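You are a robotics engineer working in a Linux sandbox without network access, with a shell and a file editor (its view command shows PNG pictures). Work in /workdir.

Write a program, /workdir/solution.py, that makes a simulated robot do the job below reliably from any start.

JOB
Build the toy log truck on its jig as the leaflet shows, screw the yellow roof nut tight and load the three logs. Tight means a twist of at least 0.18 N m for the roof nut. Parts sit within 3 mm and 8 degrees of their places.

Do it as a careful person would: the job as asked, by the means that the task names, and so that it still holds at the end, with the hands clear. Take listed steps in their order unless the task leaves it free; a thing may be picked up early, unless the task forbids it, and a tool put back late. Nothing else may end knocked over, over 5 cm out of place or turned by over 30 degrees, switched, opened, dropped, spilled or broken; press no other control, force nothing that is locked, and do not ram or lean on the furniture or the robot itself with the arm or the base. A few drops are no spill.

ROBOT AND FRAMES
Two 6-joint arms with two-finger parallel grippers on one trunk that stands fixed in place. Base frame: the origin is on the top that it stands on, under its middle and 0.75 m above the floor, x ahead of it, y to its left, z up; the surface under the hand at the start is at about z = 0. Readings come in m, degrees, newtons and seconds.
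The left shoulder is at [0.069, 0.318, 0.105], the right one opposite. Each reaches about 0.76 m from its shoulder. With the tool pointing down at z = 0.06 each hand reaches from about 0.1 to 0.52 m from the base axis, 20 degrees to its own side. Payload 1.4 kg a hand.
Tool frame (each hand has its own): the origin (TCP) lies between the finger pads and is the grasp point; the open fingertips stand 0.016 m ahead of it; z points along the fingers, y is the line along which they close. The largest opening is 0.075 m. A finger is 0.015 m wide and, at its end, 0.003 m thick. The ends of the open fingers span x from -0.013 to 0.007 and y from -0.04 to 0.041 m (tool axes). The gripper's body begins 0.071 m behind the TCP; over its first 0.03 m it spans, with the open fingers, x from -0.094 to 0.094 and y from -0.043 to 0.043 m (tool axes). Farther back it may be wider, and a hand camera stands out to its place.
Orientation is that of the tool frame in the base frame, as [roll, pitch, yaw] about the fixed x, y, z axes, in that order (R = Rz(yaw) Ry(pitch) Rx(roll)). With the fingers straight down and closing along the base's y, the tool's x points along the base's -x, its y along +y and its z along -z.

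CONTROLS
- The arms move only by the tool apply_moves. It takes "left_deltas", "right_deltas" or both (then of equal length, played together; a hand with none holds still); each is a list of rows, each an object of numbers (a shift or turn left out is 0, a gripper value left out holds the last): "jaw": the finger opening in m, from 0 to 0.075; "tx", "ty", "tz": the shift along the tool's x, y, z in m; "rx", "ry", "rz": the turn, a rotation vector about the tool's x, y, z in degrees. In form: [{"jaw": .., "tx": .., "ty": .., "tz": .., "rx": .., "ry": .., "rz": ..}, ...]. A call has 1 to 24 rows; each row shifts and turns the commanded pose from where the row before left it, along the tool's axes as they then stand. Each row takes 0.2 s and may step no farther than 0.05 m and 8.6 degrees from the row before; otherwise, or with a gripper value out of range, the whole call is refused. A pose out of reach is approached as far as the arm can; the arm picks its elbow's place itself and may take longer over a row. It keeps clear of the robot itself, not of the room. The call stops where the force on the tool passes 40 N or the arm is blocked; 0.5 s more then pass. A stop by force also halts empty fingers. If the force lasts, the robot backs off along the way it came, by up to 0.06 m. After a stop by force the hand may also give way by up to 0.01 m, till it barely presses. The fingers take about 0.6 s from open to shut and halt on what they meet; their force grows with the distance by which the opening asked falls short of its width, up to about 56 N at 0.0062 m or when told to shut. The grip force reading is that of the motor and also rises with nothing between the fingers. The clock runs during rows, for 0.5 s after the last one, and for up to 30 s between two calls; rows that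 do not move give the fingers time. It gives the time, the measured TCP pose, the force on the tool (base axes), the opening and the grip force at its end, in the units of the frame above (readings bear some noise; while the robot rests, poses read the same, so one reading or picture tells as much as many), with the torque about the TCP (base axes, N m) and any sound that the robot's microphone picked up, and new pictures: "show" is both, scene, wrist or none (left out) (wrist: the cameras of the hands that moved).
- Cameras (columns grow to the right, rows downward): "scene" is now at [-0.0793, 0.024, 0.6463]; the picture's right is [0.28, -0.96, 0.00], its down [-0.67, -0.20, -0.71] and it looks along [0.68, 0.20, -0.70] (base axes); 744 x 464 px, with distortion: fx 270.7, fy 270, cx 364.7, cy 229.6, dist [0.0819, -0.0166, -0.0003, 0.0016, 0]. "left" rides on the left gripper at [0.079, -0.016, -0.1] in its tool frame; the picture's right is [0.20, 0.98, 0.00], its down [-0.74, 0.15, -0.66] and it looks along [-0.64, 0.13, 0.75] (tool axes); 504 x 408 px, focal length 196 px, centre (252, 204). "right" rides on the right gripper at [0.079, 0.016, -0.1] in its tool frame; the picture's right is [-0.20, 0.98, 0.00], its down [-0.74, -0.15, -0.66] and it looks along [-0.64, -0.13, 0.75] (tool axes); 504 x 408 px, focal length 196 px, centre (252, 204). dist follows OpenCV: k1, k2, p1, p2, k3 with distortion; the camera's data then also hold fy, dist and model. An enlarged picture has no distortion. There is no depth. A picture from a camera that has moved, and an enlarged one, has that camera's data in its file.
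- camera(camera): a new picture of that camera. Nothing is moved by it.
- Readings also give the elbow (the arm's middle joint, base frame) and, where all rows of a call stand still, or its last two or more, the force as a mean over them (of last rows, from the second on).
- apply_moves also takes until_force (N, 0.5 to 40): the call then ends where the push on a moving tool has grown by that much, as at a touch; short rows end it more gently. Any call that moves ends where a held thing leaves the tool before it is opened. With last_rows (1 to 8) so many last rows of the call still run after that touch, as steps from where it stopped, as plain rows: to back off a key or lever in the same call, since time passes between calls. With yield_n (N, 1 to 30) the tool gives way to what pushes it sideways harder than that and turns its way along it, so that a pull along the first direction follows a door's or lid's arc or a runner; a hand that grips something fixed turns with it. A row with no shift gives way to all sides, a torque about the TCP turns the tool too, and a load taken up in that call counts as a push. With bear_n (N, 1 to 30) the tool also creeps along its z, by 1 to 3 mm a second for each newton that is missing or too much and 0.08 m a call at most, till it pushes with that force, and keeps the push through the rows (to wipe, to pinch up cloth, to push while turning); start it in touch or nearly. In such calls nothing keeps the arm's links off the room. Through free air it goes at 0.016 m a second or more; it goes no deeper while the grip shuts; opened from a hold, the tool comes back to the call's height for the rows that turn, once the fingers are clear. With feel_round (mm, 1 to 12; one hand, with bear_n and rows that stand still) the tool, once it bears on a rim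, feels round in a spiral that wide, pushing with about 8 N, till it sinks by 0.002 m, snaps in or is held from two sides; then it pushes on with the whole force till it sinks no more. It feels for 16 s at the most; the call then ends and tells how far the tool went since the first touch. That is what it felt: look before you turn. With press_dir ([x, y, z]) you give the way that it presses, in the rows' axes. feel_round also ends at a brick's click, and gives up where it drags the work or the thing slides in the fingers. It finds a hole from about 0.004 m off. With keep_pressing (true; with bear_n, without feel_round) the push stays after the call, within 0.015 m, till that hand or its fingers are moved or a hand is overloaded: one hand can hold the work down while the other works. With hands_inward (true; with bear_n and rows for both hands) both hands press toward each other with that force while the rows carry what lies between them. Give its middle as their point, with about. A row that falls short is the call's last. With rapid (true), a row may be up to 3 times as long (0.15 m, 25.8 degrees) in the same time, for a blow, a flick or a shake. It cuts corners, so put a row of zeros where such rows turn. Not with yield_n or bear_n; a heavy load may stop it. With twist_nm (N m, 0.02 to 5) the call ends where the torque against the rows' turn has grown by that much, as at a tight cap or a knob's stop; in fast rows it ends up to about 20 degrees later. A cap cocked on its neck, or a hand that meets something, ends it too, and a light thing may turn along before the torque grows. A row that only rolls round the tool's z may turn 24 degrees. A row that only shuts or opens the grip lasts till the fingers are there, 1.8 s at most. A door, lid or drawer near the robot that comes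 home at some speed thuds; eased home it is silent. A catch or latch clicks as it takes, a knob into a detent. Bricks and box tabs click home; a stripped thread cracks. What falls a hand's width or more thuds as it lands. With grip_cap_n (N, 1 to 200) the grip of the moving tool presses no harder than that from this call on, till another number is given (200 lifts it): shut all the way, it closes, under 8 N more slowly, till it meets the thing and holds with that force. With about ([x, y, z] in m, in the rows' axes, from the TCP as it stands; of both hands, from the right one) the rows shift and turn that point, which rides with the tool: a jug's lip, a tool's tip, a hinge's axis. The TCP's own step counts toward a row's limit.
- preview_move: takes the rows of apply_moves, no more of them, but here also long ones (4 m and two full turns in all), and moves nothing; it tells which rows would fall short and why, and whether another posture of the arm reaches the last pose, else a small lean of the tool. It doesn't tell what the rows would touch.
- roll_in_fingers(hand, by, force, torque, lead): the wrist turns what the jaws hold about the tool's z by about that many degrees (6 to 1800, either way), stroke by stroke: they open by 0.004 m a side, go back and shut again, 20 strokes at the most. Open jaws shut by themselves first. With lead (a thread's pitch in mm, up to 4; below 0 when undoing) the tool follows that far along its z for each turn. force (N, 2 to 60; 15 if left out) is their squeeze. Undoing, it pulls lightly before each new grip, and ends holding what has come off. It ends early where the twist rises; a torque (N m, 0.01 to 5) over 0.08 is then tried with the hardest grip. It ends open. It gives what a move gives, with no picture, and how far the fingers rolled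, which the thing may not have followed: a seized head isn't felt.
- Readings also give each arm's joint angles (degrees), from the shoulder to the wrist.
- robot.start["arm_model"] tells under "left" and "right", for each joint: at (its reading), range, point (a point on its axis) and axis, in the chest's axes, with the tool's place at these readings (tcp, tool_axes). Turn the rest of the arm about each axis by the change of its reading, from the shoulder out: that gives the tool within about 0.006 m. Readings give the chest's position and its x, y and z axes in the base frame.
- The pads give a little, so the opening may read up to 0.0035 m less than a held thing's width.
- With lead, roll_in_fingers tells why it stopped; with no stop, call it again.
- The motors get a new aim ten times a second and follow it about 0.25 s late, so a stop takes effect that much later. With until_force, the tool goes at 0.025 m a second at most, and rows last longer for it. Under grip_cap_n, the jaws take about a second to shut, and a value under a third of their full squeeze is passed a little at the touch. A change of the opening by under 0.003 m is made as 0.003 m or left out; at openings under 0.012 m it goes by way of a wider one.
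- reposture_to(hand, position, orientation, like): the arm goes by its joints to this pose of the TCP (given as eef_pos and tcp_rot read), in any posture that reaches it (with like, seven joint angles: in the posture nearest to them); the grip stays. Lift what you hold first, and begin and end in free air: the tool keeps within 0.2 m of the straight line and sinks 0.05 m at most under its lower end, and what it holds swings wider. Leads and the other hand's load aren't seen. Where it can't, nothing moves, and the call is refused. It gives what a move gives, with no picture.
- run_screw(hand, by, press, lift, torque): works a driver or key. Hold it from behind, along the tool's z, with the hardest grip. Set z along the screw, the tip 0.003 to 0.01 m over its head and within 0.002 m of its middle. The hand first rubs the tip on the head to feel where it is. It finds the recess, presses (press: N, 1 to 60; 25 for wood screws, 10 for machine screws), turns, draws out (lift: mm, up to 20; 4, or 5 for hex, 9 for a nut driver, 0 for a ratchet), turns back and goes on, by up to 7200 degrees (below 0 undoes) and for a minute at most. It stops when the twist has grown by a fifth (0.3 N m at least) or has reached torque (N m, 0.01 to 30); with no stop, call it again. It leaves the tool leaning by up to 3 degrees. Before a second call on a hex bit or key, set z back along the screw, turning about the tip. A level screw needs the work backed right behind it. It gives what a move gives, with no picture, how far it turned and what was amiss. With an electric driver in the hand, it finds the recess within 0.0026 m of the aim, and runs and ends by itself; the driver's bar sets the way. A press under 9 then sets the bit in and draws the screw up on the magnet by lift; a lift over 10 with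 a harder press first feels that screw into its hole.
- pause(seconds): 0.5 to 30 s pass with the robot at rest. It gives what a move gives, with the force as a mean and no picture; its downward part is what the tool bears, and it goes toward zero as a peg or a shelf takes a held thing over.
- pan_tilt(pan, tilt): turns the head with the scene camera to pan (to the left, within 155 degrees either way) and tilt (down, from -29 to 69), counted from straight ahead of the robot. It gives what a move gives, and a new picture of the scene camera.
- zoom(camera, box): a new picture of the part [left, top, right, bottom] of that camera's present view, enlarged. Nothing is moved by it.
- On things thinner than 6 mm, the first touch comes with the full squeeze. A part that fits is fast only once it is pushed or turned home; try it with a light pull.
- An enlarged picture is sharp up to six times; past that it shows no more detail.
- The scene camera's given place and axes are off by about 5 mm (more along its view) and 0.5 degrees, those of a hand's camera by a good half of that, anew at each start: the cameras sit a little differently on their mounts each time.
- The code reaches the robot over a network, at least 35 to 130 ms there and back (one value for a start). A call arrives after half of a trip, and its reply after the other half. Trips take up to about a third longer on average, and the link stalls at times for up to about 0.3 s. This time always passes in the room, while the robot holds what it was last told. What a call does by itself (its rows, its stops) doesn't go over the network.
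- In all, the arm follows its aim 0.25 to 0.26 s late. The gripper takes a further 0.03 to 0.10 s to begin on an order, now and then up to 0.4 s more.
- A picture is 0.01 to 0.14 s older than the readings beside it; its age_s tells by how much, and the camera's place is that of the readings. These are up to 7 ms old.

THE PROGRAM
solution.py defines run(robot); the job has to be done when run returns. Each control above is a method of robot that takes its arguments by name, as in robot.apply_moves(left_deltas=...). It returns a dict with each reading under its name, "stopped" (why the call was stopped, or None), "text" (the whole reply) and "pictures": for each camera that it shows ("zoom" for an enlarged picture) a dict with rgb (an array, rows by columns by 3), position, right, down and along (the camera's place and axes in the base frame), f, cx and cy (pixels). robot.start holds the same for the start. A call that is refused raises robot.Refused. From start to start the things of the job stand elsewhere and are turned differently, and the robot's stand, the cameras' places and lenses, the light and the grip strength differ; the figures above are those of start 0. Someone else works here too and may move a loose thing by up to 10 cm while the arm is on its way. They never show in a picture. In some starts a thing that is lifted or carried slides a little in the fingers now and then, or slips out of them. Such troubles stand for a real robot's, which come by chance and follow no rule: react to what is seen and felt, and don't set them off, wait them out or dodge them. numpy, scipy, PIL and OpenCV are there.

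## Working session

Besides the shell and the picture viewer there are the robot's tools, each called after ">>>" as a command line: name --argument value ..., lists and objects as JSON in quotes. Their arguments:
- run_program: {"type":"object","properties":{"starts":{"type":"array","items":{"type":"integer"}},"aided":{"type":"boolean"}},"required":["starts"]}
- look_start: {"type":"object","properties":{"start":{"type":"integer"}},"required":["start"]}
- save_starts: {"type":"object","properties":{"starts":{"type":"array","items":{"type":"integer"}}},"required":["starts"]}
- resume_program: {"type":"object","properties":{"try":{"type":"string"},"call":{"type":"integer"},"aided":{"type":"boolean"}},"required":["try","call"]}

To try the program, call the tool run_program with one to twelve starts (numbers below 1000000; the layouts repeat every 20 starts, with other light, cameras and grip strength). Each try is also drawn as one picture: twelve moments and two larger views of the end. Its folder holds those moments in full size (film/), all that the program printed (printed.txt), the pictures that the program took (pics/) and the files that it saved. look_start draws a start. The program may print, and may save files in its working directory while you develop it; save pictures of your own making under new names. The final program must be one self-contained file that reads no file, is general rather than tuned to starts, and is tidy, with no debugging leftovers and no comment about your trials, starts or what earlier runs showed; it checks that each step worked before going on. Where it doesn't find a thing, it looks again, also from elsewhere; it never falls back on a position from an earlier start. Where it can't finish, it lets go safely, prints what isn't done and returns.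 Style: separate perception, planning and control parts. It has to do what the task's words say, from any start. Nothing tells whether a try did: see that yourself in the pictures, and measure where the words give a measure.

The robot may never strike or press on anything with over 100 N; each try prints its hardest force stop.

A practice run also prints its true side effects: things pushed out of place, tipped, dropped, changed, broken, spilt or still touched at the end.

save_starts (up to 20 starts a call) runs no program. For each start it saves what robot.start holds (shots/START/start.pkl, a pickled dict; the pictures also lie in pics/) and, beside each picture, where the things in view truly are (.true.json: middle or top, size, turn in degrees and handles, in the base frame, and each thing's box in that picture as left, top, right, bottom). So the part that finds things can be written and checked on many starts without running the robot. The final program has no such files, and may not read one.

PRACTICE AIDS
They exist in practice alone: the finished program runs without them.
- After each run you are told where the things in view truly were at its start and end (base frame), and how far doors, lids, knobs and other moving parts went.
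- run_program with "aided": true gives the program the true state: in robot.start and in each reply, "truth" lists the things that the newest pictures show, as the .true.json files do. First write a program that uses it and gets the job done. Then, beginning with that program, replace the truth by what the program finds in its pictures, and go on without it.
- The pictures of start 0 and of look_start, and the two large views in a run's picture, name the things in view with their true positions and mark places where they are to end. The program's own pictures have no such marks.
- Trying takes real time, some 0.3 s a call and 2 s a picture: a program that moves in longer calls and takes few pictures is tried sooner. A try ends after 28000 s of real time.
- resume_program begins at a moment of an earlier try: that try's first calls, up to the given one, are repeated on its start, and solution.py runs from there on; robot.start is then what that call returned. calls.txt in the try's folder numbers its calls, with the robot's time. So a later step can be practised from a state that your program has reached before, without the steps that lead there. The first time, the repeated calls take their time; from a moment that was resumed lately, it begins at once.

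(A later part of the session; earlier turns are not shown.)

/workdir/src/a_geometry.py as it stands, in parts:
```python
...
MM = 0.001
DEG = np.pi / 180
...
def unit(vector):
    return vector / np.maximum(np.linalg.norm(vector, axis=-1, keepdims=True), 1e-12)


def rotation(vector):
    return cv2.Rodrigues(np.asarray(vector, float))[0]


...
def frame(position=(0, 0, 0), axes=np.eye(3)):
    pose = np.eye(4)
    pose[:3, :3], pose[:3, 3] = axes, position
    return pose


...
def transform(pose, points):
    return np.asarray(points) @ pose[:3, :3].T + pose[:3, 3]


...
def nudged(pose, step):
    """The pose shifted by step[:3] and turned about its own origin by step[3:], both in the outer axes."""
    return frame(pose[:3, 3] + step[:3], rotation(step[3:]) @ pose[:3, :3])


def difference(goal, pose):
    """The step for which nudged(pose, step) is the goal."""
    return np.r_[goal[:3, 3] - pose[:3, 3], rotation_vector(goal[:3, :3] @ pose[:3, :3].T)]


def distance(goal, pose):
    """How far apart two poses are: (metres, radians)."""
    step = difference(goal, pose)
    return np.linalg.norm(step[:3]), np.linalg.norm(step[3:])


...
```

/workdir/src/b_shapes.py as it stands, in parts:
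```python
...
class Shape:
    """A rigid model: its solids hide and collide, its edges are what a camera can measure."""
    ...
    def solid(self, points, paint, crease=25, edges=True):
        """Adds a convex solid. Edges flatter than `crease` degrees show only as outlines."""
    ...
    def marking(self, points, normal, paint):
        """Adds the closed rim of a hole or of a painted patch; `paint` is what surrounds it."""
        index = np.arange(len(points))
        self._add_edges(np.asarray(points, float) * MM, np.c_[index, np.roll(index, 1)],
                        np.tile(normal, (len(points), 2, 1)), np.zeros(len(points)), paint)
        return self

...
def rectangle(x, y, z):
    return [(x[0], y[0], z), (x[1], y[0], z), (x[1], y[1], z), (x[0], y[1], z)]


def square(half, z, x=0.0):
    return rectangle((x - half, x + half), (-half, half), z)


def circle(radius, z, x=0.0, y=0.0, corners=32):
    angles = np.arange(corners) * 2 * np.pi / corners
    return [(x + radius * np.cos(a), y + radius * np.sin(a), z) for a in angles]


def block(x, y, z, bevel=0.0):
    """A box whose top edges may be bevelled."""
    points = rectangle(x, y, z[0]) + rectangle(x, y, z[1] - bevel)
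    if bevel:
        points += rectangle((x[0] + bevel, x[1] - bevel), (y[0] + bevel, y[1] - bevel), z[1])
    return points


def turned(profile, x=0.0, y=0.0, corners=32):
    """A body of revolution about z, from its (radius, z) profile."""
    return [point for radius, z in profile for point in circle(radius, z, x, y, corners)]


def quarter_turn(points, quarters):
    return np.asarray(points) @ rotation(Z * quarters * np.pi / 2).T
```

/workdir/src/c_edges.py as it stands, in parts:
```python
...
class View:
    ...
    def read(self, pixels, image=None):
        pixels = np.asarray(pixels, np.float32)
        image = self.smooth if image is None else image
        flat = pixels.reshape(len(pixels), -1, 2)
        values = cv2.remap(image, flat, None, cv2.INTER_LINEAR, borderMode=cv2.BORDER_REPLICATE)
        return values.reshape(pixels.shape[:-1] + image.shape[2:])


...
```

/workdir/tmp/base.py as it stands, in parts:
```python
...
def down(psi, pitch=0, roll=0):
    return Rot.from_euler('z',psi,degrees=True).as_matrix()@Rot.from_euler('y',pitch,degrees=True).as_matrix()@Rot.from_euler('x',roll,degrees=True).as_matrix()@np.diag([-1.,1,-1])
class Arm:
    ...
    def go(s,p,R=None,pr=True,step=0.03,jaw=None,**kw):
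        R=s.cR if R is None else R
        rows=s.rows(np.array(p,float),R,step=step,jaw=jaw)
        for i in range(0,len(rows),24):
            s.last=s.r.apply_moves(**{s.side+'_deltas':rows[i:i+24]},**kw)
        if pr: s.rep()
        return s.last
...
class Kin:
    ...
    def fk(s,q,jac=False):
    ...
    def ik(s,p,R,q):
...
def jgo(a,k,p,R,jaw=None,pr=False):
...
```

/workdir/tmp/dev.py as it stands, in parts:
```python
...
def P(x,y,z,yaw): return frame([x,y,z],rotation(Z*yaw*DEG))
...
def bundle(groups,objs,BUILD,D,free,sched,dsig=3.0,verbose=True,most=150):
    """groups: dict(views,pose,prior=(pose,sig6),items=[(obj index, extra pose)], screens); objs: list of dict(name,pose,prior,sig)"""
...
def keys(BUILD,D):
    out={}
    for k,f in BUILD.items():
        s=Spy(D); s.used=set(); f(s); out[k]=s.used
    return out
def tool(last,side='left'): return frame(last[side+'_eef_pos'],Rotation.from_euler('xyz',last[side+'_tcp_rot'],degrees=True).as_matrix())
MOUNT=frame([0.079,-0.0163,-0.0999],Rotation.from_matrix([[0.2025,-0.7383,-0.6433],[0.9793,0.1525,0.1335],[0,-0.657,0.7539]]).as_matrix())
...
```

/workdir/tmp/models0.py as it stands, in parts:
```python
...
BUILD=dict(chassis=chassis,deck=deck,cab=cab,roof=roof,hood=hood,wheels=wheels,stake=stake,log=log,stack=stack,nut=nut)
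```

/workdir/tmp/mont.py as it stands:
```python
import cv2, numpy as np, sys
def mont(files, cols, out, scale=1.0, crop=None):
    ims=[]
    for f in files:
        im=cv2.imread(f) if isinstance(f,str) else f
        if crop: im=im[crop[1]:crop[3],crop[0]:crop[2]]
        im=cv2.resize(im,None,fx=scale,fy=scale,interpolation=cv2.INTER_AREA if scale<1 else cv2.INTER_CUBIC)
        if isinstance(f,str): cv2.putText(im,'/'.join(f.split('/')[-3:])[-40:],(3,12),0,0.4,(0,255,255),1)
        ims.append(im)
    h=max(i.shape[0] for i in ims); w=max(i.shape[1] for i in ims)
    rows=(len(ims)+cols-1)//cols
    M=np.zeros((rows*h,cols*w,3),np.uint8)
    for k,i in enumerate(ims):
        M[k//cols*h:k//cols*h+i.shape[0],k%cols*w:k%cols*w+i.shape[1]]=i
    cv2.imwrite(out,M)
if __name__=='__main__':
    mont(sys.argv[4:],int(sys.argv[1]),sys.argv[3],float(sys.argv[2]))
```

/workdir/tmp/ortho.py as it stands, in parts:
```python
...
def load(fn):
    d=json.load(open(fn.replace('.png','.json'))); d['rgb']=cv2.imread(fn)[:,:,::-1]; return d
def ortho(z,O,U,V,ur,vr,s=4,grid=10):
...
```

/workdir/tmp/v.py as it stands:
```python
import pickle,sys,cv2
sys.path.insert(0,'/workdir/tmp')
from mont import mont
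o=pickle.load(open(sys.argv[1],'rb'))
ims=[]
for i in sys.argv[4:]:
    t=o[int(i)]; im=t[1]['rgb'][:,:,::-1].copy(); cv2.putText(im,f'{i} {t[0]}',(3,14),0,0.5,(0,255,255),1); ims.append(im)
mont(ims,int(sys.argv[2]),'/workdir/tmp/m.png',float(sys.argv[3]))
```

View /workdir/tmp/m.png

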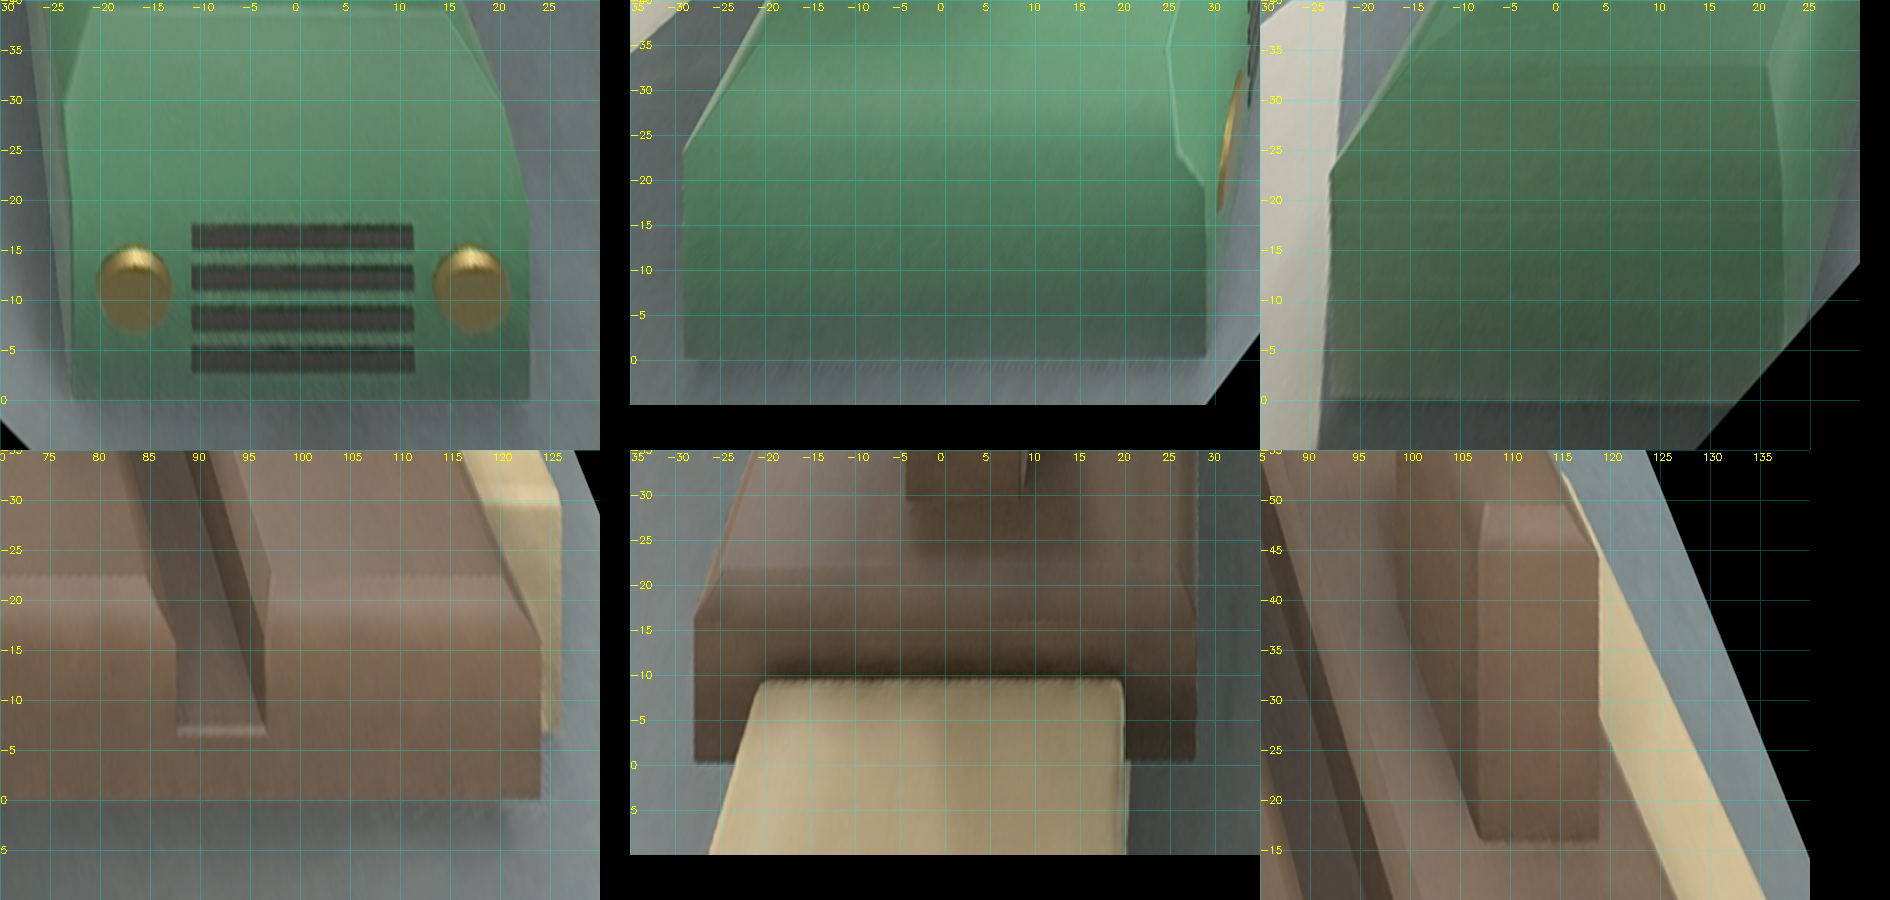

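```bash
cd /workdir; cat > tmp/t6b.py <<'E'
exec(open('/workdir/tmp/dev.py').read())
groups,objs,D=pickle.load(open('/workdir/tmp/ba.pkl','rb'))
D.update(ch_h=18,ch_b=2,gd=11,peg_h=6,peg_x=112,peg_z=48,peg_b=2,rf_b=2,rf_h=14,post_r=4,post_c=1.5,hd_fz=19,hd_sz=23,hd_sy=19,hd_fx=22.5,hd_h=27,gr_0=3,gr_1=17.6,boss_b=2)
KEYS=keys(BUILD,D)
for o in objs:
    if o['name'] in('deck','cab','hood','roof','nut'): o['sig'][2]=0.003
free=[k for k in D if k not in('dk_l','dk_w','ch_l','post_t','ch_b')]
bundle(groups,objs,BUILD,D,free,[(6,2),(5,2),(4,1.5),(4,1.2),(3,1),(3,1)],dsig=0.7,most=200,verbose=False)
for o in objs[:10]: d=difference(o['pose'],o['prior']); print(o['name'],np.round(d[:3]*1e3,1),end='; ')
pickle.dump((groups,objs,D),open('/workdir/tmp/ba2.pkl','wb'))
E
python3 tmp/t6b.py
cat > tmp/t9.py <<'E'
exec(open('/workdir/tmp/dev.py').read())
exec(open('/workdir/tmp/base.py').read())
from scipy.optimize import least_squares
groups,objs,D=pickle.load(open('/workdir/tmp/ba2.pkl','rb'))
s=pickle.load(open('/workdir/shots/0/start.pkl','rb'))
k=Kin(s['arm_model']['left'],np.array(s['chest position']))
Q=[]
for g in groups:
    T=tool(g['last']); q=k.ik(T[:3,3],T[:3,:3],np.radians(np.array(g['last']['left_joint angles'])[[0,1,3,4,5,6]])); Q.append(q)
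def torque(q):
    p,R,J=k.fk(q,True)
    A=J[3:].T
    # lever of hand mass and of forearm mass
    Rr=np.eye(3);t=np.zeros(3);P=[]
    for i in range(6):
        P.append(Rr@k.pt[i]+t); Ri=cv2.Rodrigues(k.ax[i]*(q[i]-k.q0[i]))[0]; t=t+Rr@(k.pt[i]-Ri@k.pt[i]);Rr=Rr@Ri
    masses=[(1,1.2,(P[1]+P[2])/2),(2,1.0,(P[2]+P[3])/2),(3,0.45,(P[3]+P[4])/2),(4,0.4,P[5]),(5,0.7,p+R@[-.045,0,-.09])]
    return np.array([sum(m*A[i]@np.cross(c-P[i],[0,0,-9.81]) for j,m,c in masses if j>=i) for i in range(6)])
TQ=np.array([torque(q) for q in Q])
def res(x,mode,pr=False):
    out=[]
    for g,q,tq in zip(groups,Q,TQ):
        qq=q+x[:6]+(x[12:18]*tq if mode>0 else 0)+(x[18:24]*(q-np.mean(Q,0)) if mode>1 else 0)
        p,R=k.fk(qq); C=frame(p,R)@nudged(MOUNT,x[6:12]); d=difference(g['pose'],C); out.append(np.r_[d[:3]/.0005,d[3:]/.1/DEG])
        if pr: print(g['tag'],np.round(d[:3]*1e3,1),np.round(d[3:]/DEG,2),np.round(np.degrees(q)))
    return np.r_[np.ravel(out),x[:6]/(3*DEG),x[6:9]/.003,x[9:12]/(.3*DEG),x[12:18]/(1*DEG),x[18:]/.02]
for mode in(0,1,2):
    r=least_squares(res,np.zeros(24),args=(mode,),loss='soft_l1'); x=r.x
    print(mode,np.sqrt(np.mean(r.fun[:-24].reshape(-1,6)**2,0))*[.5,.5,.5,.1,.1,.1],'\n off',x[:6]/DEG,'mount',x[6:9]*1e3,x[9:12]/DEG,'\n comp',x[12:18]/DEG,'scale',x[18:])
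    if mode==1: res(x,mode,True)
print(TQ.mean(0),TQ.std(0))
E
python3 tmp/t9.py
```

```text
ch_h=18.03(0.08), g0=-92.93(0.05), g1=-32.85(0.06), g2=92.12(0.06), gw=8.71(0.04), gd=10.93(0.08), post_x=42.10(0.10), post_r=3.81(0.02), post_c=0.93(0.25), peg_x=112.30(0.08), peg_h=6.31(0.04), peg_z=47.68(0.18), peg_b=1.45(0.11), ch_w=27.98(0.02), post_z=108.95(0.34), sq_x=110.97(0.07), sq_h=6.33(0.06), dp_x=40.99(0.11), dp_r=4.32(0.07), s0=-105.05(0.08), s1=-21.04(0.08), sy=22.82(0.05), sr=4.26(0.03), dk_h=14.38(0.06), cab_w=26.96(0.02), cab_h=49.98(0.09), boss=8.87(0.05), boss_z=62.09(0.11), boss_b=1.63(0.13), cab_r=4.34(0.09), win_w=19.17(0.05), win_0=25.86(0.09), win_1=44.34(0.09), rf_w=28.79(0.03), rf_h=13.33(0.07), rf_b=1.35(0.05), rf_s=9.34(0.04), hd_l=29.14(0.05), hd_w=22.92(0.04), hd_h=26.93(0.13), hd_sz=23.05(0.14), hd_sy=19.82(0.09), hd_fz=17.65(0.15), hd_fx=22.72(0.07), hd_x=-7.61(0.09), hd_r=4.28(0.05), hd_y=0.15(0.09), lamp_y=16.58(0.18), lamp_z=10.80(0.19), lamp_r=3.38(0.12), gr_y=11.10(0.10), gr_0=3.12(0.19), gr_1=17.97(0.17), wh_r=23.91(0.03), wh_i=31.15(0.04), wh_o=46.06(0.04), wh_b=3.33(0.07), wh_c=2.94(0.03), ax_r=3.95(0.03), hub_r=13.16(0.09), st_r=3.94(0.03), st_b=1.45(0.08), st_c=2.38(0.23), st_l=56.03(0.32), lg_r=9.01(0.02), lg_l=61.89(0.17), lg_b=1.05(0.05), ex_p=3.65(0.14), ex_b=1.85(0.39), ex_pz=11.90(0.32), ex_r=6.94(0.05), ex_z=33.70(0.38), ex_t=9.47(0.05), ex_tz=40.13(0.39), ex_h=44.05(0.27), nt_r=14.48(0.02), nt_h=18.03(0.15)
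chassis [-0.   0.2  0.1]; deck [0.  0.2 1.6]; cab [0.1 0.1 2.1]; hood [ 0.3 -0.2  1.5]; roof [0.1 0.2 1.8]; stack [-0.3 -0.1  0. ]; nut [-0.2  0.  -0.4]; wheels [-0.1 -0.1  0. ]; wheels [-0.  -0.1  0. ]; wheels [ 0.  -0.  -0.1]; 0 [1.9457 0.6337 0.9909 0.3663 0.3131 0.1967] 
 off [ 1.0849  0.5369  0.7136 -0.3162  2.3724  0.7602] mount [-2.5462  0.1802 -2.343 ] [-0.0029 -0.1718 -0.0057] 
 comp [0. 0. 0. 0. 0. 0.] scale [0. 0. 0. 0. 0. 0.]
1 [1.8918 0.6922 0.8844 0.3794 0.2536 0.1986] 
 off [ 1.0898  0.2109 -1.1503  0.0783  2.3853  0.768 ] mount [-2.7136  0.2221 -0.0274] [ 0.0004 -0.227  -0.0064] 
 comp [ 0.      0.0325  0.2701  0.4605 -0.0322 -0.0535] scale [0. 0. 0. 0. 0. 0.]
w0 [-0.7 -0.8 -1.7] [-0.48 -0.07 -0.28] [-45.   9. 100.  71.  90. -44.]
w90 [-0.2 -1.6 -0.1] [-0.67 -0.18 -0.37] [-50.  12.  97.  71.  90.  40.]
c0 [-0.3  0.1  0.2] [-0.31  0.02  0.04] [-37.  44.  46.  74.  88.  -6.]
c-30 [0. 0. 0.] [ 0.01 -0.01  0.27] [-39.  31.  71.  58.  86. -55.]
h0 [0.3 0.4 1. ] [-0.01  0.11  0.07] [-12.  29.  73.  78.  90. -12.]
h90 [-0.3 -0.5  1.8] [-0.22 -0.14 -0.3 ] [-13.  32.  68.  80.  90.  76.]
h-90 [-0.1  0.6  0.6] [ 0.05  0.03 -0.13] [-14.  26.  78.  76.  90. -93.]
ch0 [-0.  -0.3 -0. ] [ 0.05 -0.08  0.11] [-4.  3. 94. 82. 90. -3.]
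ch90 [ 0.7 -0.7 -0. ] [ 0.2  -0.09 -0.27] [  9.   6. 102.  72.  90.  99.]
ch-90 [ 0.4 -1.  -0.4] [-0.02  0.02 -0.2 ] [ -12.    1.  107.   72.   90. -101.]
n0 [ 0.  -1.4 -1.1] [-0.1  -0.03  0.05] [-21. -14. 123.  72.  90. -20.]
s0 [ 3.6 -0.1  1.1] [ 0.51 -0.14  0.14] [22. 17. 90. 58. 91.  2.]
st0 [ 3.2 -0.3  0.8] [ 0.77 -0.5   0.09] [ 46.  14.  94.  71.  90. -43.]
l0 [ 4.  -0.3 -1.1] [ 0.57 -0.51 -0.29] [52. 36. 62. 81. 90. 52.]
l90 [4.3 0.3 0.3] [ 0.6  -0.61  0.08] [ 56.  34.  66.  80.  90. -33.]
D [-1.  -0.  -0.7] [-0.17 -0.17  0.17] [-37.  23.  79.  63.  92. -82.]
E [ 0.7 -0.6 -1. ] [-0.08 -0.27 -0.01] [-49.  32.  68.  60.  89. -93.]
2 [1.6072 0.6988 0.8804 0.3888 0.2453 0.1726] 
 off [ 1.0654  0.1755 -1.0025 -0.1048  2.3953  0.7132] mount [-2.5291  0.0429 -0.6267] [ 0.0097 -0.2412 -0.0023] 
 comp [-0.      0.0501  0.2398  0.815   0.0452 -0.0423] scale [-0.0021 -0.0009  0.0032  0.0093 -0.0037 -0.0022]
[ 0.      7.9645  5.288   0.2349  0.0048 -0.0004] [0.     2.0888 0.2126 0.2162 0.0146 0.0007]
```

```bash
cd /workdir
cat > src/d_parts.py <<'E'


# ======================================================================================================
# The kit: each part's x points to the truck's front and its z up; round parts lie along their z
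# ======================================================================================================

MAT_TOP = 11 * MM
JIG_HEIGHT = 14 * MM
GROOVES = (-93.0, -33.0, 92.0)
POST_X, POST_TOP, PEG_X, PEG_TOP = 42.0, 109.0, 112.0, 48.0
CHASSIS_TOP, AXLE_HEIGHT = 18.0, 11.0
DECK_X, DECK_TOP = 1.0, 16.0
STAKE_HOLES = [(x, y) for x in (-21.0, -105.0) for y in (22.8, -22.8)]
HOOD_SOCKET_X, HOOD_HOLE_X, HOOD_TOP = 12.0, -7.8, 28.4
CAB_SHOULDER, ROOF_TOP, STACK_PEG = 52.0, 15.0, 12.0
HOLE, UNDERCUT = 4.3, 1.7


def chassis_shape():
    shape, sides = Shape(), (-28, 28)
    ends = [-124] + [x + side * 4.33 for x in GROOVES for side in (-1, 1)] + [124]
    for span in zip(ends[::2], ends[1::2]):
        shape.solid(block(span, sides, (0, CHASSIS_TOP), 2), "brown")
    shape.solid(block((-123, 123), sides, (0, 7)), "brown", edges=False)
    for x in GROOVES:
        shape.marking(rectangle((x - 4.33, x + 4.33), sides, 7), Z, "brown")
    shape.solid(turned([(3.9, CHASSIS_TOP), (3.9, POST_TOP - 1.2), (2.7, POST_TOP)], POST_X), "steel")
    return shape.solid(block((PEG_X - 6, PEG_X + 6), (-6, 6), (CHASSIS_TOP, PEG_TOP), 1.6), "brown")


def deck_shape():
    shape = Shape().solid(block((-129, 129), (-30, 30), (UNDERCUT, DECK_TOP)), "wood")
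    shape.marking(square(6.35, DECK_TOP, PEG_X - DECK_X), Z, "wood")
    for x, y in STAKE_HOLES + [(POST_X - DECK_X, 0)]:
        shape.marking(circle(HOLE, DECK_TOP, x, y), Z, "wood")
    return shape


def hood_shape():
    side = [(-29.1, 23, UNDERCUT), (29.1, 23, UNDERCUT), (29.1, 23, 20.2), (25.9, 23, 24.5), (-29.1, 23, 24.5),
            (-29.1, 19.6, HOOD_TOP), (22.9, 19.6, HOOD_TOP)]
    shape = Shape().solid([(x, way * y, z) for x, y, z in side for way in (-1, 1)], "green")
    shape.marking(circle(HOLE, HOOD_TOP, HOOD_HOLE_X), Z, "green")
    front = [circle(3.5, 0, y, 12.5, 16) for y in (-16.6, 16.6)] + [rectangle((-11.1, 11.1), (4.5, 19.2), 0)]
    for patch in front:
        shape.marking([(29.3, y, z) for y, z, _ in patch], X, "green")
    return shape


def cab_shape():
    shape = Shape().solid(block((-27, 27), (-27, 27), (2, CAB_SHOULDER)), "green")
    shape.solid(block((-8.9, 8.9), (-8.9, 8.9), (CAB_SHOULDER, 64.1), 1.7), "wood")
    shape.marking(circle(HOLE, 64.1), Z, "wood")
    window = [(27.2, y, z) for y, z, _ in rectangle((-19.2, 19.2), (27.9, 46.4), 0)]
    for quarters in range(4):
        shape.marking(quarter_turn(window, quarters), quarter_turn(X, quarters), "green")
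    return shape


def roof_shape():
    shape = Shape().solid(block((-28.8, 28.8), (-28.8, 28.8), (UNDERCUT, ROOF_TOP), 1.4), "orange")
    return shape.marking(square(9.35, ROOF_TOP), Z, "orange")


def nut_shape():
    return Shape().solid(turned([(14.5, 0), (14.5, 17.8)]), "yellow")


def stack_shape():
    shape = Shape().solid(turned([(2.3, 0), (3.9, 2), (3.9, STACK_PEG)]), "black")
    shape.solid(turned([(7, STACK_PEG), (7, 34)]), "black")
    return shape.solid(turned([(7, 34), (9.5, 40), (9.5, 44)]), "black")


def stake_shape():
    return Shape().solid(turned([(2.5, 0), (3.95, 2.3), (3.95, 53.7), (2.5, 56)]), "red")


def log_shape():
    return Shape().solid(turned([(8, -62), (9, -61), (9, 61), (8, 62)]), "log")


def wheels_shape():
    shape = Shape().solid(turned([(3.95, -31.1), (3.95, 31.1)]), "wood")
    for way in (-1, 1):
        tyre = [(20.6, 31.1 * way), (23.9, 34.1 * way), (23.9, 43.1 * way), (20.6, 46.1 * way)]
        shape.solid(turned(tyre, corners=48), "black").marking(circle(13.1, 46.3 * way), way * Z, "black")
    return shape


def finger_points(opening, way, rings):
    """Corners of a finger's cross-sections, each (z, least x, most x, inner y, outer y)."""
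    return [(x, way * (y + opening / MM / 2), z) for z, x0, x1, y0, y1 in rings for x in (x0, x1) for y in (y0, y1)]


FINGER = ((13.5, -2.7, 7.8, -0.4, 3.0), (-4.0, -20.5, 7.8, 0.45, 4.6), (-52.5, -61.1, 7.8, 2.8, 23.8))
FINGER_ENVELOPE = ((16, -7, 8, 0, 3.2), (-6, -28, 8, 0.5, 5.6), (-30, -54, 8, 1.6, 15), (-48, -94, 8, 2.5, 24),
                   (-78, -94, 10, 2.5, 25))


def finger_shape(opening):
    """The fingers as the hand camera sees them, in the tool frame."""
    shape = Shape()
    for way, first in itertools.product((-1, 1), range(len(FINGER) - 1)):
        shape.solid(finger_points(opening, way, FINGER[first:first + 2]), "black")
    return shape


def hand_shape(opening):
    """The room that the whole hand takes, in the tool frame."""
    shape = Shape()
    for way, first in itertools.product((-1, 1), range(len(FINGER_ENVELOPE) - 1)):
        shape.solid(finger_points(opening, way, FINGER_ENVELOPE[first:first + 2]), "black")
    shape.solid(block((-94, 10), (-46, 46), (-92, -65)), "black")
    shape.solid(turned([(32, -92), (32, -200)], -44.5, corners=8), "black")
    shape.solid(block((-20, 70), (-21, 0), (-122, -96)), "black")
    return shape.solid(block((64, 98), (-30, -2), (-120, -84)), "black")
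E
cat > src/h_kinematics.py <<'E'


# ======================================================================================================
# Planning: the arm's model
# ======================================================================================================

def angle_about(axis, a, b):
    """The turn about an axis that brings a into line with b."""
    a, b = a - axis * (axis @ a), b - axis * (axis @ b)
    return np.arctan2(axis @ cross(a, b), a @ b)


class Kinematics:
    """Six joints: a turn about the upright, three parallel pitches, and two wrist axes that meet."""

    def __init__(self, model, chest):
        self.used = [i for i, axis in enumerate(model["axis"]) if any(axis)]
        self.rest = np.array(model["at"])[self.used] * DEG
        self.limits = np.array(model["range"])[self.used] * DEG
        self.points = transform(chest, np.array(model["point"])[self.used])
        self.axes = unit(np.array(model["axis"])[self.used]) @ chest[:3, :3].T
        self.tool = chest @ frame(model["tcp"], Rotation.from_matrix(np.transpose(model["tool_axes"])).as_matrix())
        self.wrist = self.points[5] + self.axes[5] * (self.axes[5] @ (self.points[4] - self.points[5]))
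        self.base = self.points[0]

    def joint_motion(self, joint, change):
        axes = rotation(self.axes[joint] * change)
        return frame(self.points[joint] - axes @ self.points[joint], axes)

    def links(self, joints):
        """How far each link has moved from where it lies in the model."""
        motions = [self.joint_motion(i, change) for i, change in enumerate(joints - self.rest)]
        return list(itertools.accumulate(motions, np.matmul))

    def forward(self, joints):
        return self.links(joints)[-1] @ self.tool

    def screws(self, joints):
        """A point on each joint's axis, and the axis."""
        links = self.links(joints)
        points = np.array([transform(link, point) for link, point in zip(links, self.points)])
        return points, np.array([link[:3, :3] @ axis for link, axis in zip(links, self.axes)])

    def inverse(self, pose):
        """The joint angles with the elbow up, or None beyond the arm's length."""
        motion = pose @ inverse(self.tool)
        normal, bend, roll = self.axes[1], self.axes[4], self.axes[5]
        swing = angle_about(self.axes[0], self.wrist - self.base, transform(motion, self.wrist) - self.base)
        motion = self.joint_motion(0, -swing) @ motion
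        aimed = motion[:3, :3] @ roll
        pitch = angle_about(normal, cross(normal, roll), cross(normal, aimed))
        pitched = rotation(normal * pitch)
        bent = angle_about(bend, roll, pitched.T @ aimed)
        rolled = angle_about(roll, bend, rotation(-bend * bent) @ pitched.T @ motion[:3, :3] @ bend)
        upper, lower = self.points[2] - self.points[1], self.points[3] - self.points[2]
        span = transform(motion, self.wrist) - pitched @ (self.wrist - self.points[3]) - self.points[1]
        cosine = (span @ span - upper @ upper - lower @ lower) / (2 * np.linalg.norm(upper) * np.linalg.norm(lower))
        if abs(cosine) > 1:
            return None
        at_rest = angle_about(normal, upper, lower)
        elbow = np.sign(at_rest) * np.arccos(cosine) - at_rest
        shoulder = angle_about(normal, upper + rotation(normal * elbow) @ lower, span)
        joints = self.rest + [swing, shoulder, elbow, pitch - shoulder - elbow, bent, rolled]
        return (joints + np.pi) % (2 * np.pi) - np.pi

    def margin(self, joints):
        """The least angle left to a joint's end."""
        if joints is None:
            return -np.pi
        return min((joints - self.limits[:, 0]).min(), (self.limits[:, 1] - joints).min())


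def tool_axes(facing, lean=0.0):
    """Fingers down, the camera looking along `facing`, and the fingers leaning that way by `lean`."""
    return rotation(Z * facing) @ rotation(-Y * lean) @ np.diag([-1.0, 1.0, -1.0])
E
python3 - <<'E'
s=open('/workdir/src/a_geometry.py').read()
s=s.replace('''def rotation(vector):''','''def cross(a, b):
    return np.array([a[1] * b[2] - a[2] * b[1], a[2] * b[0] - a[0] * b[2], a[0] * b[1] - a[1] * b[0]])


def rotation(vector):''')
open('/workdir/src/a_geometry.py','w').write(s)
E
cat > tmp/t10.py <<'E'
exec(open('/workdir/tmp/dev.py').read())
for f in ['d_parts','h_kinematics']: exec(open(f'/workdir/src/{f}.py').read())
import time
for i in (0,1):
  s=pickle.load(open(f'/workdir/shots/{i}/start.pkl','rb'))
  k=Kinematics(s['arm_model']['left'],frame(s['chest position'],np.array(s['chest axes']).T))
  rng=np.random.default_rng(0); e=[]; t=time.time()
  for n in range(300):
    q=np.radians([rng.uniform(-100,80),rng.uniform(0,70),rng.uniform(20,120),rng.uniform(0,85),rng.uniform(50,130),rng.uniform(-115,115)])
    T=k.forward(q); q2=k.inverse(T); e.append(np.r_[np.abs(q2-q).max()/DEG,np.array(distance(k.forward(q2),T))/[MM,DEG]])
  print(np.percentile(e,[50,99],axis=0),(time.time()-t)/300)
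E
python3 tmp/t10.py
cat tmp/base.py > solution.py; cat >> solution.py <<'E'
def run(robot):
    a=Arm(robot); out=[]; k=Kin(robot.start['arm_model']['left'],np.array(robot.start['chest position']))
    def keep(tag,z): out.append((tag,z,{k:v for k,v in a.last.items() if k not in('pictures',)}))
    th=np.arctan2(a.cp[1]-0.3,a.cp[0]-0.06)
    a.go(a.cp+[0,0,0.03],pr=False)
    pol=lambda th,r,z: np.array([0.06+r*np.cos(th),0.3+r*np.sin(th),z])
    jgo(a,k,pol(th,0.34,0.2),down(np.degrees(th),-15))
    keep('wide',robot.camera(camera='left')['pictures']['left'])
    jgo(a,k,pol(np.radians(100),0.33,0.16),down(100,-10))
    keep('f75',robot.zoom(camera='left',box=[126,130,378,334])['pictures']['zoom'])
    a.last=robot.apply_moves(left_deltas=[{'jaw':0.02}])
    keep('f20',robot.zoom(camera='left',box=[126,130,378,334])['pictures']['zoom'])
    r=robot.pan_tilt(pan=32,tilt=48); c=r['pictures']['scene']; keep('scene',c)
    keep('full',robot.zoom(camera='scene',box=[0,0,744,464])['pictures']['zoom'])
    def sview(tag,P):
        Xc=(np.array(P)-c['position'])@np.array([c['right'],c['down'],c['along']]).T
        uv=cv2.projectPoints(Xc,np.zeros(3),np.zeros(3),np.array([[c['f'],0,c['cx']],[0,c['fy'],c['cy']],[0,0,1]]),np.array(c['dist'],float))[0].reshape(-1,2)
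        lo=np.maximum(uv.min(0),0);hi=np.minimum(uv.max(0),[744,464])
        keep(tag,robot.zoom(camera='scene',box=[int(lo[0]),int(lo[1]),int(hi[0]),int(hi[1])])['pictures']['zoom'])
    for x in(0.24,0.46):
        for y in(-0.04,0.32,0.68):
            sview('tile',[[x+dx,y+dy,z] for dx in(-.12,.12) for dy in(-.19,.19) for z in(0,.05)])
    sview('leaf',[[x,y,z] for x in(.5,.7) for y in(.3,.8) for z in(0,.25)])
    pickle.dump(out,open('views.pkl','wb'))
E
```

```text
[[0.001  0.0024 0.0007]
 [0.0051 0.0065 0.0021]] 0.00027450084686279295
[[0.0056 0.0249 0.0003]
 [0.0741 0.049  0.0011]] 0.0002668015162150065
```

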